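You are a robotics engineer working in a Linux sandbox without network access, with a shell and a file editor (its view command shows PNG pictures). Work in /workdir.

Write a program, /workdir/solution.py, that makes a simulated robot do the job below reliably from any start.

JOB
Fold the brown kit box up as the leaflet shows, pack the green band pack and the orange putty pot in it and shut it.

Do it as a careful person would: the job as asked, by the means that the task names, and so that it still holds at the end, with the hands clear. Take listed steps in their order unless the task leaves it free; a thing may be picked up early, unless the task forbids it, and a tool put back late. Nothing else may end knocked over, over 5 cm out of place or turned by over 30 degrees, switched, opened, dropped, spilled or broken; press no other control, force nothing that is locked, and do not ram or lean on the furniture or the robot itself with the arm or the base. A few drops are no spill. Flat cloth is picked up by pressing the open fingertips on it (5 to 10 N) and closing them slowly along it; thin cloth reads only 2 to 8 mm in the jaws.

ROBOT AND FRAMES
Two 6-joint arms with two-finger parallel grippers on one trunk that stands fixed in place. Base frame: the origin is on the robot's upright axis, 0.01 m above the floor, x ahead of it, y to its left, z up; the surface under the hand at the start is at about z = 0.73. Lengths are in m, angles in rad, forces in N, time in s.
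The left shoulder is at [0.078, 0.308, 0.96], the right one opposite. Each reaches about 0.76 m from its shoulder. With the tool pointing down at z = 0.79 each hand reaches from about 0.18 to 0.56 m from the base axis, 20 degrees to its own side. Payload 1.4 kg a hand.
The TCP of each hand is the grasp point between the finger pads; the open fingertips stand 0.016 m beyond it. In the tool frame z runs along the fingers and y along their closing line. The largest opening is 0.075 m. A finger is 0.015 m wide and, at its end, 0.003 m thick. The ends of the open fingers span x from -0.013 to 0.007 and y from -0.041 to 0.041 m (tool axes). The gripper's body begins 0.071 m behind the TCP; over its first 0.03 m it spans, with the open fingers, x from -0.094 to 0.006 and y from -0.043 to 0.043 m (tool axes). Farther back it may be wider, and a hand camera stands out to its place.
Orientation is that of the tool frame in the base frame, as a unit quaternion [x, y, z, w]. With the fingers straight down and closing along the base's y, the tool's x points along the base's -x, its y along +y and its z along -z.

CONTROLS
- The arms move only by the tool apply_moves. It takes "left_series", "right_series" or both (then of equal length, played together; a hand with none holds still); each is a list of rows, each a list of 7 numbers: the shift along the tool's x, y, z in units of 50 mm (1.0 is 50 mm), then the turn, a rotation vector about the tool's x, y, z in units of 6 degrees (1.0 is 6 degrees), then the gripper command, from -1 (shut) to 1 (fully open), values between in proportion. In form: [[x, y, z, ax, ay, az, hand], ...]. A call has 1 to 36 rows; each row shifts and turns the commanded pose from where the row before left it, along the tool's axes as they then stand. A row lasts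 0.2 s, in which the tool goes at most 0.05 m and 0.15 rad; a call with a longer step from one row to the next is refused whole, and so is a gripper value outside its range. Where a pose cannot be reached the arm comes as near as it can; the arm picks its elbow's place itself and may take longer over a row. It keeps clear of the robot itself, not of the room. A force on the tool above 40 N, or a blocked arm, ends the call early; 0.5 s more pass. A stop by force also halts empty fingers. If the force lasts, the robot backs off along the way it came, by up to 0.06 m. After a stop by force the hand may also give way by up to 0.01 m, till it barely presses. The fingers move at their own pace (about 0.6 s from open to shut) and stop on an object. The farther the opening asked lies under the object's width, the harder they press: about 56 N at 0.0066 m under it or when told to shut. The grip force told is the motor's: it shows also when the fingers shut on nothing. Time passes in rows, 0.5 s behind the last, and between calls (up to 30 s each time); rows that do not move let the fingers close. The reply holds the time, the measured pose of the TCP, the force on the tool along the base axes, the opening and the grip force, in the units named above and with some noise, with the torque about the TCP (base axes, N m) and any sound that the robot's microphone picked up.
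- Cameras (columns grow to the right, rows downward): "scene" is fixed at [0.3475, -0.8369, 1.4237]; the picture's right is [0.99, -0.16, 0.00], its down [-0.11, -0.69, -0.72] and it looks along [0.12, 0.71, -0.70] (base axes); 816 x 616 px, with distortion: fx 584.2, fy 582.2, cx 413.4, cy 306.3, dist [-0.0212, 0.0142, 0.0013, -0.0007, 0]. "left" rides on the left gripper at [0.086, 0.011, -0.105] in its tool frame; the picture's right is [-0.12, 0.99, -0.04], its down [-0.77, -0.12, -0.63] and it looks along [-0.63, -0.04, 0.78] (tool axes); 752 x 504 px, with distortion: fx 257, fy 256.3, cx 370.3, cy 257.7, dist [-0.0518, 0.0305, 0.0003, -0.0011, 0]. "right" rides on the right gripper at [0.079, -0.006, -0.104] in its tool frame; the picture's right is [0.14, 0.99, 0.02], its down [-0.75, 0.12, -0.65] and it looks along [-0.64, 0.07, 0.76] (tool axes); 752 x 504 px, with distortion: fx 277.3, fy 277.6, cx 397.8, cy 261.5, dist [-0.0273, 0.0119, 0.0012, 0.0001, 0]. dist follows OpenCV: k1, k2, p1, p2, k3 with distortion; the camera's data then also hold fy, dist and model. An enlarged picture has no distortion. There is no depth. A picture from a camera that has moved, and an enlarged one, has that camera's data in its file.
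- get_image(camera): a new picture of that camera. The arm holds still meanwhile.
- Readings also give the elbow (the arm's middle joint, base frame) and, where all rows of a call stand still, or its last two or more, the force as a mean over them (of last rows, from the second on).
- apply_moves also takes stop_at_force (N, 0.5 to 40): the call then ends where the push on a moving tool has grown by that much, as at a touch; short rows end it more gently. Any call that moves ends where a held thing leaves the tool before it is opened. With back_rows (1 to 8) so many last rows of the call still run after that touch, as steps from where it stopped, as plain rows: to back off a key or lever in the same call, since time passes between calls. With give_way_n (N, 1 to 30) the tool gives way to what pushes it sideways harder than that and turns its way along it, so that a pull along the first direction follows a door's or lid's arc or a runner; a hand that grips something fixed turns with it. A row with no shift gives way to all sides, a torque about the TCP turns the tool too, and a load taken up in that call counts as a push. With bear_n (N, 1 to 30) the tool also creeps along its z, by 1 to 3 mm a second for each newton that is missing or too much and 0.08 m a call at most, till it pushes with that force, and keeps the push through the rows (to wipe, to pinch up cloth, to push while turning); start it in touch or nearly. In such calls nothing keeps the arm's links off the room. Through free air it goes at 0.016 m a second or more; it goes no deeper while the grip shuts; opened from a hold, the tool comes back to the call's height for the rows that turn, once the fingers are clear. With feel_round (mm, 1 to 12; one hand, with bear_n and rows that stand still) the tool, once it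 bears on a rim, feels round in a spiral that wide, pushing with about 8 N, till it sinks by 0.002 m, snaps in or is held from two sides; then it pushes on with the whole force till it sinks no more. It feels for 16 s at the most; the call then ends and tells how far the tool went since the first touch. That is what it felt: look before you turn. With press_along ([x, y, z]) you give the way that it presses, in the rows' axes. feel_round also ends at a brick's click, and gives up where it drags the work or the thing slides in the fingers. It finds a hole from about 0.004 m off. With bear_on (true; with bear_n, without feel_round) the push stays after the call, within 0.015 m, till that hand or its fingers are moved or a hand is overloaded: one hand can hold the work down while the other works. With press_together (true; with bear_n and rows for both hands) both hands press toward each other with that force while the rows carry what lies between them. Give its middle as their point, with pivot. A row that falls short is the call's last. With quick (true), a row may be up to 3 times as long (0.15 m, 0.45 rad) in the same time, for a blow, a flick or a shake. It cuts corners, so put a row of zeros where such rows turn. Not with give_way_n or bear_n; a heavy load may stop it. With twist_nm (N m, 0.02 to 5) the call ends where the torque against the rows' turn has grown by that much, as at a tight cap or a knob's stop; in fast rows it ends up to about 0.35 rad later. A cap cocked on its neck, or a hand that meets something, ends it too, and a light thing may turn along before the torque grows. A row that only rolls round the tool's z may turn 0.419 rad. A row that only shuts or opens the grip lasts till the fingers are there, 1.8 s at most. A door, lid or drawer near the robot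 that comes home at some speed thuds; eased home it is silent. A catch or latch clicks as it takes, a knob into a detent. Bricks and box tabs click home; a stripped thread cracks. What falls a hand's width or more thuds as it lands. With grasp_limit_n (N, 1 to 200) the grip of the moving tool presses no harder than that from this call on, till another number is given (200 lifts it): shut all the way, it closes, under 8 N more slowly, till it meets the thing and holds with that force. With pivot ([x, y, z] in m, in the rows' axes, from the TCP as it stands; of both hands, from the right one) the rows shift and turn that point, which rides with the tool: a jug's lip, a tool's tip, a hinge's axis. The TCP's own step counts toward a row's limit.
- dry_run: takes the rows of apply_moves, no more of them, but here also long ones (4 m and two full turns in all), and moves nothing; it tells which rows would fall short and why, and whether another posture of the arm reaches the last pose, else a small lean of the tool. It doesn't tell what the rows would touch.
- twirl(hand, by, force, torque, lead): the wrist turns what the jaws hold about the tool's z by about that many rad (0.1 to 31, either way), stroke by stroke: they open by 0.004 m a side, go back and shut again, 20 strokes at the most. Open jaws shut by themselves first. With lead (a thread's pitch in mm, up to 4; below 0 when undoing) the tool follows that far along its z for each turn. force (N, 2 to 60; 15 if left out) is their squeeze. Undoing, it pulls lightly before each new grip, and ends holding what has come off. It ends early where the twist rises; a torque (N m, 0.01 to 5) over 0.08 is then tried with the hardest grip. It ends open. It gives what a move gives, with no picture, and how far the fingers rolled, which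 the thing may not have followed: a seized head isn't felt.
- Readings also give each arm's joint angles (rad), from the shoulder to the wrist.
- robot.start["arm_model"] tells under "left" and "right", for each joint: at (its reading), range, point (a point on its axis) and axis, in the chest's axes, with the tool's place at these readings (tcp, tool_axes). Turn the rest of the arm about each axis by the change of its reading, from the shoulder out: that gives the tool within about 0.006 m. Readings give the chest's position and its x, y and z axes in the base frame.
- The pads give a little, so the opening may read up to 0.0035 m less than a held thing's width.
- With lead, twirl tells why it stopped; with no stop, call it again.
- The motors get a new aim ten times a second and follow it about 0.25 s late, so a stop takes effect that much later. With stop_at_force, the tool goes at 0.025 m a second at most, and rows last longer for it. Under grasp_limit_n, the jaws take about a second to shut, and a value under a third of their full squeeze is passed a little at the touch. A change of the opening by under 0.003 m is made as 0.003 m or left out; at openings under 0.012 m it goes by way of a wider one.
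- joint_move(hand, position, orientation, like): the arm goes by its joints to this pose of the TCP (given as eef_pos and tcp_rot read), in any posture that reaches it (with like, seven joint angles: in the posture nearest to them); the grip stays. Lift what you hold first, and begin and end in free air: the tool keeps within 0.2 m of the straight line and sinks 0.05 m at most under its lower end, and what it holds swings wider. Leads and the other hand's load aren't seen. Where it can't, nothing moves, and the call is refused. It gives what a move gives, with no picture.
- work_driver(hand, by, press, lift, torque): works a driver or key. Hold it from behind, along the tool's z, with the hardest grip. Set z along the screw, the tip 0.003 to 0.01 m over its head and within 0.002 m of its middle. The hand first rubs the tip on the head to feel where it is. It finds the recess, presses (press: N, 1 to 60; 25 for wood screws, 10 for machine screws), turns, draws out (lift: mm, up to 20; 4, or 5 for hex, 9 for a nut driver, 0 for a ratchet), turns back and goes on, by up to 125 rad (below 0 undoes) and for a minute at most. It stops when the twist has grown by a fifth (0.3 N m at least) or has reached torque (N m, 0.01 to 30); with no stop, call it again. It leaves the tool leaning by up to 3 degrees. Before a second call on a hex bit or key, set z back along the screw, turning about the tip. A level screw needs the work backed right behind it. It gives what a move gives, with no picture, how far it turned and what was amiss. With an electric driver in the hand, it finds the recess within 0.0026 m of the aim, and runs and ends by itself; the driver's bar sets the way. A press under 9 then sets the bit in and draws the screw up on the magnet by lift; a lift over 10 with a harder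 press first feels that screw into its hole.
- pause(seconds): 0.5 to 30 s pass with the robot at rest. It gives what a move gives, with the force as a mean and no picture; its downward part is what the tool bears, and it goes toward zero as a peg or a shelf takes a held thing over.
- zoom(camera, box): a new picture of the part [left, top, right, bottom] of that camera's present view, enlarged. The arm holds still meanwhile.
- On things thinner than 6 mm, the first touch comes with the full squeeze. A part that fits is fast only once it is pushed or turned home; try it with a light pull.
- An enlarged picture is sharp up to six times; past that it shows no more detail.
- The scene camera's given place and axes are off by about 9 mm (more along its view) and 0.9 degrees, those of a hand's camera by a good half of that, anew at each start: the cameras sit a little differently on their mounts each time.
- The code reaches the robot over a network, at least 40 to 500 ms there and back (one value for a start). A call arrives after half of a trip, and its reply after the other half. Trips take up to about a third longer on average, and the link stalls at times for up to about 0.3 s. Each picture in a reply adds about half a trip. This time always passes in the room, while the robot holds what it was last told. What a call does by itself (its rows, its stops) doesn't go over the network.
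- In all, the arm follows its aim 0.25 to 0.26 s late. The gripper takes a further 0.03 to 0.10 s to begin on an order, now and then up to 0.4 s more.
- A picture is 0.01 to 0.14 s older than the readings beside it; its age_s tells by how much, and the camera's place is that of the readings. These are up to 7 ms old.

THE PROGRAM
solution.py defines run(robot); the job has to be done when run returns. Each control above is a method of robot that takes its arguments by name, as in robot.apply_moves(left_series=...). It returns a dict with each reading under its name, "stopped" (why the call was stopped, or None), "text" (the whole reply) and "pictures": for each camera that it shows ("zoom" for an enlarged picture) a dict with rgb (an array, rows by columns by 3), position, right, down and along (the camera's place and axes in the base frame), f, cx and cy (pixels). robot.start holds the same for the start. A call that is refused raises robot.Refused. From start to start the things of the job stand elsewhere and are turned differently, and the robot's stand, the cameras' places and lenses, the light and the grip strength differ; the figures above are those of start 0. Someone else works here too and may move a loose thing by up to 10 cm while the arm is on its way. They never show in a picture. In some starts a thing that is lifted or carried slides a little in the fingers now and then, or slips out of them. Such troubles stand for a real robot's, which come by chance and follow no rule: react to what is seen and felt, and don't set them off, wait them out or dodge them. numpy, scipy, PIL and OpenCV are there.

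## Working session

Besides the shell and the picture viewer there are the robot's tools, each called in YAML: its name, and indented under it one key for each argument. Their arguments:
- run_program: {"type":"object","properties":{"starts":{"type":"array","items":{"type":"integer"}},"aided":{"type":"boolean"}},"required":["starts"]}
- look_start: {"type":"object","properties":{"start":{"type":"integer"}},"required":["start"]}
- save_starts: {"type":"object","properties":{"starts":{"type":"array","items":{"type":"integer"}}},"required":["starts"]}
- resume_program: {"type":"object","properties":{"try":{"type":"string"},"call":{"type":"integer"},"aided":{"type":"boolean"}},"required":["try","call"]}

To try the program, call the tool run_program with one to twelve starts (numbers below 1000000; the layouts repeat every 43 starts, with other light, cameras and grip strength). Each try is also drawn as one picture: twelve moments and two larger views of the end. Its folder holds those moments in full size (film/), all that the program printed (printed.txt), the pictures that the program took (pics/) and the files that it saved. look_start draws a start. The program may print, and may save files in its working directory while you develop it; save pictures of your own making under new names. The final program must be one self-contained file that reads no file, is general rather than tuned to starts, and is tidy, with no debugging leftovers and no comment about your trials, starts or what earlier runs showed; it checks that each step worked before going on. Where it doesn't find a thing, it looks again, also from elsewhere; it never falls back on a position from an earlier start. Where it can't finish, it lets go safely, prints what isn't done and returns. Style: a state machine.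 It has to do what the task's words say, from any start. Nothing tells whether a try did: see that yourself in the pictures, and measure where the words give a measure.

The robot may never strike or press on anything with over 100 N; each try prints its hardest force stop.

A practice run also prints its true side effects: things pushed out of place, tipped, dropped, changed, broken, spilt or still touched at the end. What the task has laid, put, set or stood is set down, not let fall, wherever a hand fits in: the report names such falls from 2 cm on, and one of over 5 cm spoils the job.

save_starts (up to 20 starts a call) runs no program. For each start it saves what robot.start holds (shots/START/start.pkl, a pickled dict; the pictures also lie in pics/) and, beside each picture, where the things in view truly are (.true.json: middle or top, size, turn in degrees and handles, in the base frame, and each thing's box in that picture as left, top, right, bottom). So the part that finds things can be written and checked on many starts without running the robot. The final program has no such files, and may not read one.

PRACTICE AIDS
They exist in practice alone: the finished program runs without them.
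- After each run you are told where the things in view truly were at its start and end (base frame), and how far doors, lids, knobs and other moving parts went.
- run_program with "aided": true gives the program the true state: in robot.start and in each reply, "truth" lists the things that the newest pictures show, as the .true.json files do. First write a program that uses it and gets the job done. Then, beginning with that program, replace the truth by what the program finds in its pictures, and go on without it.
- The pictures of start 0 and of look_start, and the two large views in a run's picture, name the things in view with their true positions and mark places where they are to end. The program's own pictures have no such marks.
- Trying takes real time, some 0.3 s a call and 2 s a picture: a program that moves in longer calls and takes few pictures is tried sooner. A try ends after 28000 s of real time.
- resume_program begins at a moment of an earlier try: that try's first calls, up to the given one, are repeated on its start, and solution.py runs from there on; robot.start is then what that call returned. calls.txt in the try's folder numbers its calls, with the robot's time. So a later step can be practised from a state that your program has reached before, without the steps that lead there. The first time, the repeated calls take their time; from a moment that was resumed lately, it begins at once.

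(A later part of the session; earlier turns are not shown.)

run_program:
  starts: [1,3,7,10,12,13]
  aided: true

```text
start 1: the program ran to its end; ended at 1232 s after 480 calls; force stops 0; side effects: none; picture: runs/077_start1/film.png
truly, at the start (base frame, m): brown kit box middle [0.369, -0.184, 0.747], turned 178.0 degrees; green band pack middle [0.562, 0.032, 0.764], turned 136.0 degrees; brown kit box inside top [0.369, -0.186, 0.749], turned 178.0 degrees; orange putty pot middle [0.577, -0.098, 0.767], turned 116.0 degrees; blue plug middle [0.243, 0.411, 0.762], turned 87.0 degrees; red plug middle [0.241, 0.38, 0.762], turned -91.0 degrees; black plug middle [0.24, 0.349, 0.762], turned 87.0 degrees; yellow plug middle [0.239, 0.318, 0.762], turned 87.0 degrees; brown kit box back wall middle [0.365, -0.292, 0.747], turned to 0.1 degrees (shut 90.0, open 0.0); brown kit box right side middle [0.251, -0.179, 0.747], turned to 0.0 degrees (shut 90.0, open 0.0); brown kit box right back ear middle [0.247, -0.287, 0.747], turned to 0.0 degrees (shut 90.0, open 0.0); green plug middle [0.238, 0.288, 0.762], turned 87.0 degrees; brown kit box front wall middle [0.373, -0.076, 0.747], turned to -0.0 degrees (shut 90.0, open 0.0); blue lead middle [0.471, 0.402, 0.758]; suction unit middle [0.333, 0.195, 0.804], turned 178.0 degrees; red lead middle [0.47, 0.371, 0.758]
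truly, at the end (base frame, m): brown kit box middle [0.409, -0.123, 0.747], turned -174.0 degrees; green band pack middle [0.562, 0.032, 0.764], turned 136.0 degrees; brown kit box inside top [0.409, -0.125, 0.749], turned -174.0 degrees; orange putty pot middle [0.577, -0.098, 0.767], turned 116.0 degrees; blue plug middle [0.243, 0.411, 0.762], turned 87.0 degrees; red plug middle [0.241, 0.38, 0.762], turned -91.0 degrees; blue shorts middle [0.38, -0.585, 0.772], its own corners (two of the hem, then the upper outer ends) [[0.344, -0.535, 0.747], [0.295, -0.709, 0.747], [0.386, -0.736, 0.75], [0.47, -0.606, 0.749]], the middle of its top edge [0.36, -0.672, 0.747], 21% lying open; black plug middle [0.24, 0.349, 0.762], turned 87.0 degrees; brown kit box right lid wing middle [0.326, -0.348, 0.747], turned to 0.1 degrees (shut 90.0, open 0.0); yellow plug middle [0.239, 0.318, 0.762], turned 87.0 degrees; brown kit box lid flap middle [0.444, -0.431, 0.748], turned to 1.5 degrees (shut 90.0, open 0.0); blue lead middle [0.471, 0.402, 0.758]; red lead middle [0.47, 0.371, 0.758]; brown kit box lid middle [0.432, -0.333, 0.747], turned to 0.2 degrees (shut 90.0, open 0.0); black lead middle [0.469, 0.339, 0.758]; suction unit middle [0.333, 0.195, 0.804], turned 178.0 degrees
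truly, parts that move: brown kit box back wall turns from 90 (shut) to 0 (open) degrees: 0.1 at the start, -1.1 to 0.2 on the way, -0 at the end; brown kit box right side turns from 90 (shut) to 0 (open) degrees: 0 at the start, 0 to 142.1 on the way, 75 at the end; brown kit box right back ear turns from 90 (shut) to 0 (open) degrees: 0 at the start, -16.5 to 161 on the way, 94.4 at the end; brown kit box front wall turns from 90 (shut) to 0 (open) degrees: -0 at the start, -0 to 0.4 on the way, 0 at the end; brown kit box left side turns from 90 (shut) to 0 (open) degrees: 0 at the start, 0 to 139.9 on the way, 74.6 at the end; brown kit box right front ear turns from 90 (shut) to 0 (open) degrees: -0 at the start, -16.6 to 0.4 on the way, -5 at the end; brown kit box lid turns from 90 (shut) to 0 (open) degrees: 0.5 at the start, -0.1 to 0.5 on the way, 0.2 at the end; brown kit box left back ear turns from 90 (shut) to 0 (open) degrees: 0 at the start, -10.9 to 156.1 on the way, 91.5 at the end
Not done: turning the ears in, and all that follows it (a move was cut short).

start 3: the program ran to its end; ended at 1452 s after 684 calls; force stops 0; side effects: none; picture: runs/077_start3/film.png
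truly, at the start (base frame, m): brown kit box middle [0.425, -0.093, 0.746], turned 150.0 degrees; green band pack middle [0.636, 0.085, 0.764], turned -70.0 degrees; brown kit box inside top [0.425, -0.095, 0.748], turned 150.0 degrees; orange putty pot middle [0.671, -0.005, 0.767], turned -156.0 degrees; suction unit middle [0.417, 0.237, 0.803], turned -178.0 degrees; brown kit box right front ear middle [0.377, 0.059, 0.746], turned to -0.0 degrees (shut 90.0, open 0.0); brown kit box right back ear middle [0.269, -0.128, 0.746], turned to 0.0 degrees (shut 90.0, open 0.0); brown kit box back wall middle [0.371, -0.187, 0.746], turned to -0.0 degrees (shut 90.0, open 0.0); brown kit box right lid wing middle [0.225, -0.226, 0.746], turned to 0.0 degrees (shut 90.0, open 0.0); brown kit box right side middle [0.323, -0.035, 0.746], turned to 0.0 degrees (shut 90.0, open 0.0); brown kit box lid middle [0.32, -0.277, 0.746], turned to -0.0 degrees (shut 90.0, open 0.0); green plug middle [0.315, 0.321, 0.762], turned 92.0 degrees; brown kit box wall top middle [0.494, 0.026, 0.746], turned to -0.0 degrees (shut 90.0, open 0.0); brown kit box front wall middle [0.479, 0.0, 0.746], turned to -0.0 degrees (shut 90.0, open 0.0); brown kit box inner wall middle [0.509, 0.052, 0.746], turned to -0.0 degrees (shut 90.0, open 0.0); brown kit box left back ear middle [0.474, -0.245, 0.746], turned to 0.0 degrees (shut 90.0, open 0.0)
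truly, at the end (base frame, m): brown kit box middle [0.41, 0.014, 0.746], turned -176.0 degrees; blue shorts middle [0.494, -0.565, 0.778], its own corners (two of the hem, then the upper outer ends) [[0.443, -0.559, 0.746], [0.454, -0.678, 0.746], [0.563, -0.686, 0.75], [0.582, -0.536, 0.748]], the middle of its top edge [0.516, -0.643, 0.746], 19% lying open; suction unit middle [0.417, 0.237, 0.803], turned -178.0 degrees; blue lead middle [0.538, 0.454, 0.758]; electrotherapy board middle [0.543, 0.332, 0.75], turned -178.0 degrees
truly, parts that move: brown kit box right front ear turns from 90 (shut) to 0 (open) degrees: -0 at the start, -3.1 to 134.5 on the way, 89.6 at the end; brown kit box right back ear turns from 90 (shut) to 0 (open) degrees: 0 at the start, -3.1 to 154.8 on the way, 89.7 at the end; brown kit box back wall turns from 90 (shut) to 0 (open) degrees: -0 at the start, -1.6 to 90.5 on the way, 87.7 at the end; brown kit box right lid wing turns from 90 (shut) to 0 (open) degrees: 0 at the start, 0 to 162.1 on the way, 94.2 at the end; brown kit box right side turns from 90 (shut) to 0 (open) degrees: 0 at the start, 0 to 136.1 on the way, 89.5 at the end; brown kit box lid turns from 90 (shut) to 0 (open) degrees: -0 at the start, -0.1 to 93.6 on the way, 93.6 at the end; brown kit box wall top turns from 90 (shut) to 0 (open) degrees: -0 at the start, -0.2 to 83.9 on the way, 82.6 at the end; brown kit box front wall turns from 90 (shut) to 0 (open) degrees: -0 at the start, -0 to 94.8 on the way, 89.5 at the end

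start 7: the program ran to its end; ended at 1957 s after 800 calls; force stops 0; side effects: none; picture: runs/077_start7/film.png
truly, at the start (base frame, m): brown kit box middle [0.295, -0.149, 0.733], turned 176.0 degrees; green band pack middle [0.514, 0.027, 0.751], turned 102.0 degrees; brown kit box inside top [0.295, -0.15, 0.735], turned 176.0 degrees; orange putty pot middle [0.531, -0.071, 0.754], turned 116.0 degrees; red plug middle [0.212, 0.418, 0.749], turned -95.0 degrees; black plug middle [0.208, 0.387, 0.749], turned 83.0 degrees; blue plug middle [0.215, 0.449, 0.749], turned 83.0 degrees; brown kit box back wall middle [0.288, -0.257, 0.733], turned to 0.0 degrees (shut 90.0, open 0.0); yellow plug middle [0.205, 0.357, 0.749], turned 83.0 degrees; brown kit box lid middle [0.281, -0.359, 0.734], turned to 0.5 degrees (shut 90.0, open 0.0); suction unit middle [0.29, 0.227, 0.79], turned 174.0 degrees; green plug middle [0.202, 0.326, 0.749], turned 83.0 degrees; brown kit box left back ear middle [0.405, -0.264, 0.733], turned to -0.0 degrees (shut 90.0, open 0.0); brown kit box left lid wing middle [0.388, -0.37, 0.734], turned to -0.0 degrees (shut 90.0, open 0.0); red lead middle [0.439, 0.393, 0.745]; black lead middle [0.436, 0.362, 0.745]
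truly, at the end (base frame, m): brown kit box middle [0.368, -0.117, 0.733], turned -171.0 degrees; green band pack middle [0.515, 0.028, 0.751], turned 102.0 degrees; brown kit box inside top [0.369, -0.118, 0.735], turned -171.0 degrees; orange putty pot middle [0.532, -0.071, 0.754], turned 116.0 degrees; blue shorts middle [0.277, -0.579, 0.76], its own corners (two of the hem, then the upper outer ends) [[0.239, -0.529, 0.733], [0.19, -0.701, 0.733], [0.282, -0.728, 0.737], [0.365, -0.601, 0.735]], the middle of its top edge [0.256, -0.664, 0.733], 21% lying open; brown kit box right lid wing middle [0.295, -0.345, 0.733], turned to 0.2 degrees (shut 90.0, open 0.0); brown kit box lid flap middle [0.415, -0.423, 0.734], turned to 0.8 degrees (shut 90.0, open 0.0); blue lead middle [0.442, 0.424, 0.745]; red lead middle [0.439, 0.393, 0.745]; suction unit middle [0.29, 0.227, 0.79], turned 174.0 degrees; brown kit box lid middle [0.4, -0.325, 0.733], turned to 0.0 degrees (shut 90.0, open 0.0); electrotherapy board middle [0.429, 0.302, 0.737], turned 174.0 degrees; brown kit box right back ear middle [0.313, -0.206, 0.765], turned to 87.3 degrees (shut 90.0, open 0.0); brown kit box back wall middle [0.385, -0.224, 0.733], turned to -0.0 degrees (shut 90.0, open 0.0); brown kit box left lid wing middle [0.507, -0.312, 0.733], turned to 0.1 degrees (shut 90.0, open 0.0); brown kit box right side middle [0.272, -0.131, 0.759], turned to 78.0 degrees (shut 90.0, open 0.0)
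truly, parts that move: brown kit box back wall turns from 90 (shut) to 0 (open) degrees: 0 at the start, -1.1 to 1.3 on the way, -0 at the end; brown kit box lid turns from 90 (shut) to 0 (open) degrees: 0.5 at the start, -0.3 to 0.6 on the way, 0 at the end; brown kit box left back ear turns from 90 (shut) to 0 (open) degrees: -0 at the start, -0.4 to 165.5 on the way, 96 at the end; brown kit box left lid wing turns from 90 (shut) to 0 (open) degrees: -0 at the start, -0 to 0.1 on the way, 0.1 at the end; brown kit box right lid wing turns from 90 (shut) to 0 (open) degrees: -0 at the start, -0 to 0.2 on the way, 0.2 at the end; brown kit box lid flap turns from 90 (shut) to 0 (open) degrees: 0.1 at the start, -1.1 to 2.1 on the way, 0.8 at the end; brown kit box left side turns from 90 (shut) to 0 (open) degrees: -0 at the start, -0 to 134.4 on the way, 78.1 at the end; brown kit box right side turns from 90 (shut) to 0 (open) degrees: 0 at the start, 0 to 134.8 on the way, 78 at the end
Not done: rolling the front wall over till its tabs click, and all that follows it (the tabs do not click).

start 10: the program ran to its end; ended at 1483 s after 710 calls; force stops 0; side effects: none; picture: runs/077_start10/film.png
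truly, at the start (base frame, m): brown kit box middle [0.431, -0.194, 0.745], turned 175.0 degrees; green band pack middle [0.686, -0.003, 0.762], turned -87.0 degrees; brown kit box inside top [0.431, -0.195, 0.746], turned 175.0 degrees; orange putty pot middle [0.675, -0.12, 0.765], turned -61.0 degrees; blue plug middle [0.317, 0.375, 0.76], turned 91.0 degrees; red plug middle [0.318, 0.344, 0.76], turned -87.0 degrees; black plug middle [0.319, 0.313, 0.76], turned 91.0 degrees; yellow plug middle [0.32, 0.282, 0.76], turned 91.0 degrees; green plug middle [0.321, 0.252, 0.76], turned 92.0 degrees; brown kit box right side middle [0.313, -0.182, 0.745], turned to 0.0 degrees (shut 90.0, open 0.0); brown kit box right back ear middle [0.303, -0.29, 0.745], turned to 0.0 degrees (shut 90.0, open 0.0); brown kit box back wall middle [0.421, -0.301, 0.745], turned to -0.0 degrees (shut 90.0, open 0.0); brown kit box right front ear middle [0.324, -0.075, 0.745], turned to -0.0 degrees (shut 90.0, open 0.0); brown kit box right lid wing middle [0.304, -0.397, 0.745], turned to 0.0 degrees (shut 90.0, open 0.0); brown kit box front wall middle [0.441, -0.086, 0.745], turned to -0.0 degrees (shut 90.0, open 0.0); brown kit box lid middle [0.411, -0.404, 0.745], turned to 0.0 degrees (shut 90.0, open 0.0)
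truly, at the end (base frame, m): brown kit box middle [0.398, -0.139, 0.745], turned -174.0 degrees; green band pack middle [0.686, -0.003, 0.762], turned -87.0 degrees; brown kit box inside top [0.398, -0.14, 0.746], turned -174.0 degrees; orange putty pot middle [0.675, -0.12, 0.765], turned -61.0 degrees; blue plug middle [0.317, 0.375, 0.76], turned 91.0 degrees; red plug middle [0.318, 0.344, 0.76], turned -87.0 degrees; brown kit box right lid wing middle [0.312, -0.363, 0.745], turned to 0.2 degrees (shut 90.0, open 0.0); brown kit box lid flap middle [0.429, -0.447, 0.745], turned to 0.0 degrees (shut 90.0, open 0.0); brown kit box lid middle [0.419, -0.349, 0.745], turned to 0.0 degrees (shut 90.0, open 0.0); brown kit box right back ear middle [0.338, -0.222, 0.776], turned to 92.3 degrees (shut 90.0, open 0.0); blue shorts middle [0.492, -0.636, 0.776], its own corners (two of the hem, then the upper outer ends) [[0.441, -0.629, 0.744], [0.451, -0.748, 0.744], [0.56, -0.758, 0.748], [0.581, -0.608, 0.746]], the middle of its top edge [0.513, -0.714, 0.744], 19% lying open; brown kit box back wall middle [0.409, -0.246, 0.745], turned to -0.0 degrees (shut 90.0, open 0.0); brown kit box left lid wing middle [0.526, -0.341, 0.745], turned to 0.1 degrees (shut 90.0, open 0.0); blue lead middle [0.545, 0.383, 0.756]; brown kit box left back ear middle [0.474, -0.211, 0.777], turned to 87.0 degrees (shut 90.0, open 0.0); red lead middle [0.547, 0.352, 0.756]
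truly, parts that move: brown kit box right side turns from 90 (shut) to 0 (open) degrees: 0 at the start, 0 to 136.3 on the way, 78.8 at the end; brown kit box right back ear turns from 90 (shut) to 0 (open) degrees: 0 at the start, -3.6 to 162.3 on the way, 92.3 at the end; brown kit box back wall turns from 90 (shut) to 0 (open) degrees: -0 at the start, -1.4 to 1.6 on the way, -0 at the end; brown kit box right front ear turns from 90 (shut) to 0 (open) degrees: -0 at the start, -3.6 to 129.8 on the way, 79.4 at the end; brown kit box right lid wing turns from 90 (shut) to 0 (open) degrees: 0 at the start, 0 to 0.2 on the way, 0.2 at the end; brown kit box front wall turns from 90 (shut) to 0 (open) degrees: -0 at the start, -0.5 to 95.1 on the way, 53.5 at the end; brown kit box lid turns from 90 (shut) to 0 (open) degrees: 0 at the start, -0.4 to 0.8 on the way, 0 at the end; brown kit box wall top turns from 90 (shut) to 0 (open) degrees: -0 at the start, -0.4 to 57.4 on the way, 32 at the end
Not done: rolling the front wall over till its tabs click, and all that follows it (the tabs do not click).

start 12: the program ran to its end; ended at 1939 s after 659 calls; force stops 0; side effects: none; picture: runs/077_start12/film.png
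truly, at the start (base frame, m): brown kit box middle [0.48, -0.078, 0.747], turned -152.0 degrees; green band pack middle [0.686, 0.11, 0.765], turned -92.0 degrees; brown kit box inside top [0.481, -0.08, 0.749], turned -152.0 degrees; orange putty pot middle [0.701, 0.01, 0.768], turned 167.0 degrees; blue plug middle [0.334, 0.462, 0.763], turned 92.0 degrees; red plug middle [0.335, 0.431, 0.763], turned -86.0 degrees; black plug middle [0.337, 0.4, 0.763], turned 92.0 degrees; yellow plug middle [0.339, 0.369, 0.763], turned 92.0 degrees; green plug middle [0.34, 0.338, 0.763], turned 93.0 degrees; suction unit middle [0.444, 0.255, 0.804], turned -177.0 degrees; blue shorts middle [0.53, -0.546, 0.779], its own corners (two of the hem, then the upper outer ends) [[0.479, -0.54, 0.747], [0.492, -0.659, 0.747], [0.6, -0.666, 0.751], [0.618, -0.516, 0.749]], the middle of its top edge [0.553, -0.624, 0.747], 19% lying open; brown kit box right lid wing middle [0.486, -0.318, 0.747], turned to 0.0 degrees (shut 90.0, open 0.0); brown kit box right back ear middle [0.427, -0.229, 0.747], turned to 0.0 degrees (shut 90.0, open 0.0); blue lead middle [0.562, 0.474, 0.759]; red lead middle [0.564, 0.443, 0.759]; black lead middle [0.566, 0.411, 0.759]
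truly, at the end (base frame, m): brown kit box middle [0.402, 0.009, 0.747], turned -176.0 degrees; green band pack middle [0.741, 0.118, 0.765], turned -57.0 degrees; brown kit box inside top [0.402, 0.007, 0.749], turned -176.0 degrees; orange putty pot middle [0.369, -0.004, 0.761], turned -154.0 degrees; blue plug middle [0.334, 0.462, 0.763], turned 92.0 degrees; red plug middle [0.335, 0.431, 0.763], turned -86.0 degrees; black plug middle [0.337, 0.4, 0.763], turned 92.0 degrees; brown kit box lid flap middle [0.415, -0.164, 0.937], turned to 68.5 degrees (shut 90.0, open 0.0); blue shorts middle [0.53, -0.546, 0.779], its own corners (two of the hem, then the upper outer ends) [[0.479, -0.54, 0.747], [0.492, -0.659, 0.747], [0.6, -0.666, 0.751], [0.618, -0.516, 0.749]], the middle of its top edge [0.553, -0.624, 0.747], 19% lying open; suction unit middle [0.444, 0.255, 0.804], turned -177.0 degrees; brown kit box right lid wing middle [0.328, -0.135, 0.864], turned to 95.5 degrees (shut 90.0, open 0.0); brown kit box lid middle [0.414, -0.145, 0.852], turned to 21.6 degrees (shut 90.0, open 0.0); blue lead middle [0.562, 0.474, 0.759]; red lead middle [0.564, 0.443, 0.759]; black lead middle [0.566, 0.411, 0.759]; yellow lead middle [0.568, 0.381, 0.759]
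truly, parts that move: brown kit box right lid wing turns from 90 (shut) to 0 (open) degrees: 0 at the start, 0 to 161.1 on the way, 95.5 at the end; brown kit box right back ear turns from 90 (shut) to 0 (open) degrees: 0 at the start, -7.5 to 157.3 on the way, 92.3 at the end; brown kit box back wall turns from 90 (shut) to 0 (open) degrees: -0 at the start, -1.8 to 90.6 on the way, 42.5 at the end; brown kit box right side turns from 90 (shut) to 0 (open) degrees: 0 at the start, 0 to 138.3 on the way, 89.4 at the end; brown kit box front wall turns from 90 (shut) to 0 (open) degrees: -0 at the start, -0 to 94.2 on the way, 89.5 at the end; brown kit box left side turns from 90 (shut) to 0 (open) degrees: 0 at the start, 0 to 131.2 on the way, 88.9 at the end; brown kit box wall top turns from 90 (shut) to 0 (open) degrees: -0 at the start, -0 to 83.3 on the way, 81 at the end; brown kit box right front ear turns from 90 (shut) to 0 (open) degrees: -0 at the start, -7.5 to 135.4 on the way, 89.6 at the end
Not done: packing the band pack and the putty pot, and all that follows it (the hands have no room for the next step).

start 13: the program ran to its end; ended at 1306 s after 598 calls; force stops 0; side effects: none; picture: runs/077_start13/film.png
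truly, at the start (base frame, m): brown kit box middle [0.397, -0.136, 0.74], turned 145.0 degrees; green band pack middle [0.637, 0.04, 0.758], turned -50.0 degrees; brown kit box inside top [0.396, -0.137, 0.742], turned 145.0 degrees; orange putty pot middle [0.635, -0.067, 0.761], turned -7.0 degrees; brown kit box back wall middle [0.335, -0.225, 0.74], turned to -0.0 degrees (shut 90.0, open 0.0); blue plug middle [0.256, 0.432, 0.756], turned 90.0 degrees; red plug middle [0.256, 0.401, 0.756], turned -88.0 degrees; brown kit box right back ear middle [0.239, -0.157, 0.74], turned to 0.0 degrees (shut 90.0, open 0.0); black plug middle [0.257, 0.37, 0.756], turned 90.0 degrees; brown kit box right side middle [0.299, -0.069, 0.74], turned to 0.0 degrees (shut 90.0, open 0.0); yellow plug middle [0.257, 0.339, 0.756], turned 90.0 degrees; brown kit box left back ear middle [0.433, -0.291, 0.74], turned to 0.0 degrees (shut 90.0, open 0.0); brown kit box lid middle [0.277, -0.31, 0.74], turned to -0.0 degrees (shut 90.0, open 0.0); brown kit box left side middle [0.494, -0.203, 0.74], turned to -0.0 degrees (shut 90.0, open 0.0); green plug middle [0.258, 0.308, 0.756], turned 91.0 degrees; brown kit box right lid wing middle [0.186, -0.251, 0.74], turned to 0.0 degrees (shut 90.0, open 0.0)
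truly, at the end (base frame, m): brown kit box middle [0.379, -0.03, 0.741], turned -178.0 degrees; green band pack middle [0.637, 0.04, 0.758], turned -50.0 degrees; brown kit box inside top [0.379, -0.032, 0.742], turned -178.0 degrees; orange putty pot middle [0.635, -0.067, 0.761], turned -7.0 degrees; blue plug middle [0.256, 0.432, 0.756], turned 90.0 degrees; red plug middle [0.256, 0.401, 0.756], turned -88.0 degrees; black plug middle [0.257, 0.37, 0.756], turned 90.0 degrees; brown kit box lid flap middle [0.388, -0.317, 0.798], turned to 66.4 degrees (shut 90.0, open 0.0); blue shorts middle [0.415, -0.582, 0.772], its own corners (two of the hem, then the upper outer ends) [[0.364, -0.574, 0.74], [0.372, -0.694, 0.74], [0.481, -0.705, 0.744], [0.504, -0.555, 0.742]], the middle of its top edge [0.434, -0.66, 0.74], 19% lying open; blue lead middle [0.484, 0.436, 0.752]; brown kit box right lid wing middle [0.299, -0.24, 0.779], turned to 92.0 degrees (shut 90.0, open 0.0); red lead middle [0.485, 0.405, 0.752]; suction unit middle [0.358, 0.222, 0.797], turned -179.0 degrees; black lead middle [0.486, 0.373, 0.752]; brown kit box lid middle [0.385, -0.239, 0.759], turned to 14.5 degrees (shut 90.0, open 0.0); electrotherapy board middle [0.486, 0.314, 0.744], turned -179.0 degrees
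truly, parts that move: brown kit box back wall turns from 90 (shut) to 0 (open) degrees: -0 at the start, -1.1 to 0.9 on the way, -1.1 at the end; brown kit box right back ear turns from 90 (shut) to 0 (open) degrees: 0 at the start, -3.6 to 153.5 on the way, 89.3 at the end; brown kit box right side turns from 90 (shut) to 0 (open) degrees: 0 at the start, 0 to 136.3 on the way, 90.8 at the end; brown kit box left back ear turns from 90 (shut) to 0 (open) degrees: 0 at the start, -3 to 154.7 on the way, 91.7 at the end; brown kit box lid turns from 90 (shut) to 0 (open) degrees: -0 at the start, -0.1 to 38.3 on the way, 14.5 at the end; brown kit box left side turns from 90 (shut) to 0 (open) degrees: -0 at the start, -0 to 136 on the way, 88.9 at the end; brown kit box right lid wing turns from 90 (shut) to 0 (open) degrees: 0 at the start, 0 to 157.9 on the way, 92 at the end; brown kit box front wall turns from 90 (shut) to 0 (open) degrees: -0 at the start, -0 to 94.6 on the way, 89.5 at the end
Not done: raising the back wall and the lid, and all that follows it (the back wall does not stay up).
```

```bash
cd /workdir; ./L 077:1 | cut -c1-220 | head -120
```

```text
/workdir/runs/077_start1
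#21 item green 0.75 [558 30 756] 139 [562 32 764] 136.0 0
#21 item orang 1.0 [577 -90 756] 0 [577 -98 767] 116.0 0 CK
#21 roomiest 1.2 23
#35 fit r 0.78 d [-10 2 -0] 1  CK53
#62 fit r 0.65 d [-8 12 -10] 0 SHORTS [2 -23]
#74 item green 1.0 [561 41 746] 134 [562 32 764] 136.0 0
#74 item orang 1.0 [580 -85 745] 0 [577 -98 767] 116.0 0 CK CK
#74 Prise right far at-15 f1 p2 g62
#78 fit l 0.52 d [-3 5 -9] -1 
#81 felt -6.1
#89 felt -2.5
#95 fit r 0.75 d [-3 4 -8] -1 far=13/13 CK
#95 Push right far at0 f1 p13 g40
#116 fit r 0.65 d [-5 4 -7] 0 far=80/83 CK
#117 roomiest 19.3 1 Grip right far at-0 f1 p0 g0
#125 Prise right near at5 f-1 p-13 g43
#141 felt -4.0
#147 fit r 0.79 d [-3 7 -2] 0 near=2~5/13 CK
#147 Prise right near at5 f-1 p-16 g40
#149 fit r 0.84 d [-3 7 -2] 0 near=3~5/13
#159 fit r 0.70 d [1 7 -2] 0 near=37/43 CK
#159 Push right near at-19 f-1 p-20 g40
#161 fit r 0.67 d [1 6 -2] -1 near=37/43
#183 fit r 0.62 d [-0 11 -2] -1 near=83/85 nfe=-0/-5 nbe=-0/-5 CK CK
#183 Tuck right far at0 f1 p4 t1 l-7 g40
#187 fit l 0.68 d [-9 10 -2] -1 nfe=-0/-5 nbe=-0/-5
#189 fit l 0.72 d [-10 9 -2] -1 nfe=-0/-5 nbe=-0/-5
#197 fit r 0.70 d [-5 7 -1] 0 nfe=-0/-5 nbe=-0/-5
#199 fit r 0.70 d [-5 7 -1] 0 nfe=-0/-5 nbe=-0/-5
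#214 fit r 0.65 d [-3 5 -1] 0 nfe=-0/-5 nbe=-0/-5 far=68/75 fbe=91/92 CK
#214 Tuck right near at0 f-1 p0 t0 l-9 g40
#218 fit l 0.76 d [-13 6 -2] -1 nfe=-0/-5 far=68/75
#220 fit l 0.79 d [-14 5 -2] -1 nfe=-0/-5 far=68/75
#228 fit r 0.70 d [-4 9 -2] 0 nfe=-0/-5 nbe=-0/-5
#230 fit r 0.65 d [-4 9 -2] 0 nfe=-0/-5 nbe=-0/-5
#245 fit r 0.72 d [-3 6 -3] 0 nfe=-0/-5 nbe=93/95 CK
#245 Tuck left far at0 f-1 p-2 t-20 l-2 g59
#250 fit r 0.60 d [-9 2 -3] 1 near=67/75 far=69/75
#260 fit l 0.59 d [-5 3 -3] 0 
#263 fit l 0.59 d [-5 3 -3] 0 
#266 TROUBLE the fingers came down on the card
#275 Tuck left far at0 f-1 p-8 t-20 l-3 g40
#289 TEXT stopped in row 5 (left hand): the force on the tool changed by as much as was asked; the commanded pose now lies on the row's line, as far along as the tool got ["stopped in row 5 (left hand): the force on the 
#289 TROUBLE a move was cut short
#302 Tuck left far at0 f-1 p-7 t-20 l-3 g40
#304 fit r 0.78 d [-6 4 -2] 1 SHORTS [36 25]
#316 TROUBLE the fingers came down on the card
#325 Tuck left far at0 f-1 p-10 t-20 l-3 g40
#339 TEXT stopped in row 5 (left hand): the force on the tool changed by as much as was asked; the commanded pose now lies on the row's line, as far along as the tool got ["stopped in row 5 (left hand): the force on the 
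#339 TROUBLE a move was cut short
#352 Tuck left far at0 f-1 p-8 t-20 l-2 g40
#367 TEXT stopped in row 5 (left hand): the force on the tool changed by as much as was asked; the commanded pose now lies on the row's line, as far along as the tool got ["stopped in row 5 (left hand): the force on the 
#367 TROUBLE a move was cut short
#380 Tuck left far at0 f-1 p-8 t-20 l-2 g40
#394 TEXT stopped in row 5 (left hand): the force on the tool changed by as much as was asked; the commanded pose now lies on the row's line, as far along as the tool got ["stopped in row 5 (left hand): the force on the 
#394 TROUBLE a move was cut short
#407 Tuck left far at0 f-1 p-10 t-20 l-2 g40
#421 TEXT stopped in row 5 (left hand): the force on the tool changed by as much as was asked; the commanded pose now lies on the row's line, as far along as the tool got ["stopped in row 5 (left hand): the force on the 
#421 TROUBLE a move was cut short
#434 Tuck left far at0 f-1 p-11 t-20 l-3 g40
#448 TEXT stopped in row 5 (left hand): the force on the tool changed by as much as was asked; the commanded pose now lies on the row's line, as far along as the tool got ["stopped in row 5 (left hand): the force on the 
#448 TROUBLE a move was cut short
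#461 Tuck left far at0 f-1 p-11 t-20 l-2 g40
#474 TEXT stopped in row 5 (left hand): the force on the tool changed by as much as was asked; the commanded pose now lies on the row's line, as far along as the tool got ["stopped in row 5 (left hand): the force on the 
#474 TROUBLE a move was cut short
```

```bash
cd /workdir && ./L 077:7 | cut -c1-200 | head -150
```

```text
/workdir/runs/077_start7
#21 item green 1.0 [509 32 742] 101 [514 27 751] 102.0 0
#21 item orang 0.97 [530 -71 742] 0 [531 -71 754] 116.0 0 CK
#21 roomiest 3.9 21
#31 felt 2.3
#34 fit r 0.76 d [-3 0 3] 1  CK50
#70 item green 1.0 [511 30 743] 102 [514 27 751] 102.0 0
#70 item orang 1.0 [530 -70 743] 0 [531 -71 754] 116.0 0 CK
#70 roomiest -0.5 23
#81 felt 2.8
#84 fit r 0.78 d [-3 1 2] 1  CK101
#110 fit r 0.87 d [0 3 4] 0 SHORTS [2 -32]
#121 item green 1.0 [512 28 746] 101 [514 27 751] 102.0 0
#121 item orang 1.0 [529 -71 746] 0 [531 -71 754] 116.0 0 CK CK
#121 Prise right far at-28 f-1 p10 g52
#132 felt 3.1
#143 felt 4.2
#149 fit r 0.90 d [0 4 3] 0 far=15/16 CK
#149 Push left far at-26 f1 p-38 g48
#160 felt 2.9
#175 fit l 0.75 d [-7 4 2] 0 far=78/78 CK
#176 roomiest 13.5 1 Grip right far at-1 f-1 p-1 g0
#183 Prise right near at-44 f-1 p-21 g62
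#195 felt 2.3
#208 fit r 0.90 d [-1 2 2] 1 near=14/18 CK
#209 roomiest 13.7 1 Grip right far at-0 f1 p-0 g0
#217 Push right near at-22 f-1 p-23 g64
#230 felt 5.2
#246 fit r 0.82 d [-1 0 1] 0 near=79/78 CK CK
#246 Tuck right far at0 f1 p-4 t-0 l-8 g40
#258 felt 5.2
#278 fit r 0.91 d [-4 2 -1] 1 fbe=97/97 CK
#279 roomiest 17.8 1 Grip right near at1 f-1 p-0 g0
#287 Tuck right near at0 f-1 p-0 t-0 l-9 g40
#290 fit l 0.77 d [-3 4 -2] 0 SHORTS [32 -2]
#299 felt 5.0
#316 fit r 0.93 d [-0 2 -3] 0 nbe=87/86 CK
#316 stand [365 -116 14] -12.9 4
#316 stand [363 -116 14] -12.7 2
#316 stand [353 -111 10] -6.1 2
#317 roomiest 15.9 1 Grip right near at-0 f-1 p2 g0
#324 fit rs 0.76 d [3 2 -4] 0 near=73/78
#324 Tuck right far at0 f-1 p26 t-5 l-5 g40
#328 fit l 0.63 d [0 3 -4] 0 near=74/78
#351 fit r 0.83 d [-2 3 -5] 0 ffe=89/86 CK
#352 roomiest 13.5 1 Grip right near at-1 f-1 p-3 g0
#352 TROUBLE the left arm finds no free way
#361 stand [358 -112 10] -7.1 2
#361 roomiest 13.4 2 Grip left near at2 f-1 p7 g0
#369 Tuck left near at0 f1 p25 t30 l-2 g49
#379 felt 2.3
#396 fit l 0.82 d [-2 -2 -4] 1 nfe=74/73 CK
#397 roomiest 15.6 1 Grip left near at0 f-1 p4 g0
#405 Tuck right near at0 f-1 p0 t0 l-9 g40
#415 felt 4.5
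#429 fit r 0.92 d [-1 2 -4] 0 nbe=88/88 CK CK
#430 roomiest 15.6 1 Grip left near at0 f-1 p4 g0
#437 fit ls 0.72 d [2 -3 -4] 1 near=73/79
#437 roomiest 10.9 9 Prise left inner at-4 f1 p-1 g70
#441 fit r 0.61 d [1 -2 -4] 1 near=73/79
#451 fit l 0.61 d [-1 -1 -4] 1 near=73/79
#457 felt 2.3
#464 fit l 0.89 d [1 -0 -4] 2 front=6/0 rim=1~4/12 inner=3~4/7 CK
#465 roomiest 14.7 1 Grip right near at-2 f-1 p-4 g0
#468 fit r 0.79 d [-3 3 -4] 1 front=6/0 rim=1~4/12
#470 fit r 0.77 d [-3 3 -4] 1 front=6/0 rim=1~4/12
#474 fit rs 0.86 d [-2 3 -4] 0 front=6/0 rim=1~4/12
#474 Push left inner at1 f1 p1 g57
#476 fit r 0.77 d [-3 2 -4] 0 front=6/0 rim=1~4/12
#484 fit l 0.83 d [-1 -1 -4] 1 front=6/0 rim=1~4/12
#496 fit l 0.67 d [-6 -1 -4] 1 front=47/46 rim=23~5/15 inner=1~5/9 near=79/73 CK
#496 Clasp left inner at7 f1 p4 g0
#496 Roll left inner at7 f1 p4 g0
#498 fit l 0.66 d [-5 -1 -4] 1 rim=23~5/15 inner=1~5/9 near=79/73
#503 A front=89 rim=27 inner=17 near=72 far=70 nfe=95 ffe=96
#511 A front=96 rim=41 inner=34 near=77 far=76 nfe=118 ffe=118
#524 A front=92 rim=29 inner=74 near=83 far=83 nfe=100 ffe=100
#538 TEXT stopped in row 2 (left hand): the held thing left the tool; the commanded pose is now the measured one ['stopped in row 2 (left hand): the held thing left the tool; the commanded pose is now
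#539 TEXT stopped in row 1 (left hand): the held thing left the tool; the commanded pose is now the measured one ['stopped in row 1 (left hand): the held thing left the tool; the commanded pose is now
#541 A front=90 rim=39 inner=116 near=86 far=86 nfe=90 ffe=90
#544 A front=90 rim=42 inner=123 near=87 far=87 nfe=90 ffe=90
#549 fit r 0.43 d [-4 10 -6] -1 tilt1 rim=57/45
#549 TROUBLE the box does not look as expected
#559 fit lr 0.77 d [-3 0 -3] 1 front=56/55 rim=41~4/25 inner=56~4/74 nfe=74~4/80
#559 roomiest 15.8 1 Grip left near at1 f-1 p3 g0
#563 fit l 0.72 d [-5 -0 -3] 1 rim=43~3/25 inner=54~3/74 nfe=74~4/80
#567 fit ls 0.79 d [-7 -3 -3] 1 rim=43~3/25 inner=55~3/73 nfe=74~4/79
#567 Clasp left inner at23 f1 p11 g0
#567 Roll left inner at23 f1 p11 g0
#579 fit l 0.68 d [-3 -1 -3] 1 rim=44~3/25 inner=54~3/73 nfe=74~4/79
#584 A front=66 rim=25 inner=79 far=78 nfe=95 ffe=93
#589 A front=67 rim=26 inner=79 far=79 nfe=96 ffe=94
#601 A front=66 rim=28 inner=79 far=80 nfe=96 ffe=95
#614 A front=65 rim=28 inner=79 far=81 nfe=95 ffe=94
#628 A front=65 rim=28 inner=80 far=81 nfe=96 ffe=94
#629 TROUBLE the inner wall jams
#638 fit lr 0.77 d [-3 1 -3] 0 front=57/54 rim=43~4/25 inner=52~4/74 nfe=74~4/79
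#638 roomiest 15.9 1 Grip left near at1 f-1 p4 g0
#642 fit l 0.69 d [-5 0 -3] 0 rim=44~4/25 inner=51~3/74 nfe=74~4/79
#646 fit ls 0.84 d [-7 -4 -3] 1 front=57/52 rim=44~3/25 inner=51~3/73 nfe=74~4/79
#646 Clasp left inner at25 f1 p10 g0
#646 Roll left inner at25 f1 p10 g0
#650 fit r 0.83 d [-6 -0 -3] 1 front=57/52 inner=51~3/73
#659 fit l 0.67 d [-4 1 -3] 1 rim=46~3/25 inner=51~3/73 nfe=75~4/79
#664 A front=61 rim=26 inner=80 far=78 nfe=90 ffe=88
#668 A front=62 rim=26 inner=80 far=79 nfe=91 ffe=89
#679 A front=61 rim=26 inner=81 far=79 nfe=89 ffe=88
#694 A front=88 rim=19 inner=88 near=92 far=92 nfe=128 ffe=128
#710 A front=88 rim=19 inner=89 near=92 far=92 nfe=127 ffe=126
#711 TROUBLE the inner wall jams
#720 fit lr 0.81 d [-3 2 -2] 0 front=55/55 rim=47~3/25 inner=53~3/74 nfe=75~4/79
#720 roomiest 15.8 1 Grip left near at0 f-1 p4 g0
#724 fit l 0.70 d [-5 1 -3] 0 rim=49~3/25 inner=51~3/74 nfe=75~4/79
#728 fit ls 0.85 d [-7 -2 -3] 1 rim=49~3/25 inner=52~3/73 nfe=75~4/79
#728 Clasp left inner at25 f1 p10 g0
#728 Roll left inner at25 f1 p10 g0
#732 fit r 0.74 d [-6 -1 -3] 1 inner=52~3/73
#740 fit l 0.75 d [-3 -2 -3] 1 rim=49~3/25 inner=51~3/73 nfe=75~4/79
#745 A front=67 rim=25 inner=79 far=78 nfe=98 ffe=97
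#751 A front=75 rim=25 inner=80 far=81 nfe=107 ffe=107
#762 A front=64 rim=26 inner=80 far=79 nfe=93 ffe=92
#774 A front=64 rim=26 inner=81 far=80 nfe=92 ffe=91
#787 A front=64 rim=26 inner=81 far=80 nfe=93 ffe=92
#788 TROUBLE the inner wall jams
#799 fit lr 0.76 d [-5 2 -3] 1 front=58/55 rim=35~4/25 inner=61~4/74 near=84/78 nfe=75~4/79
```

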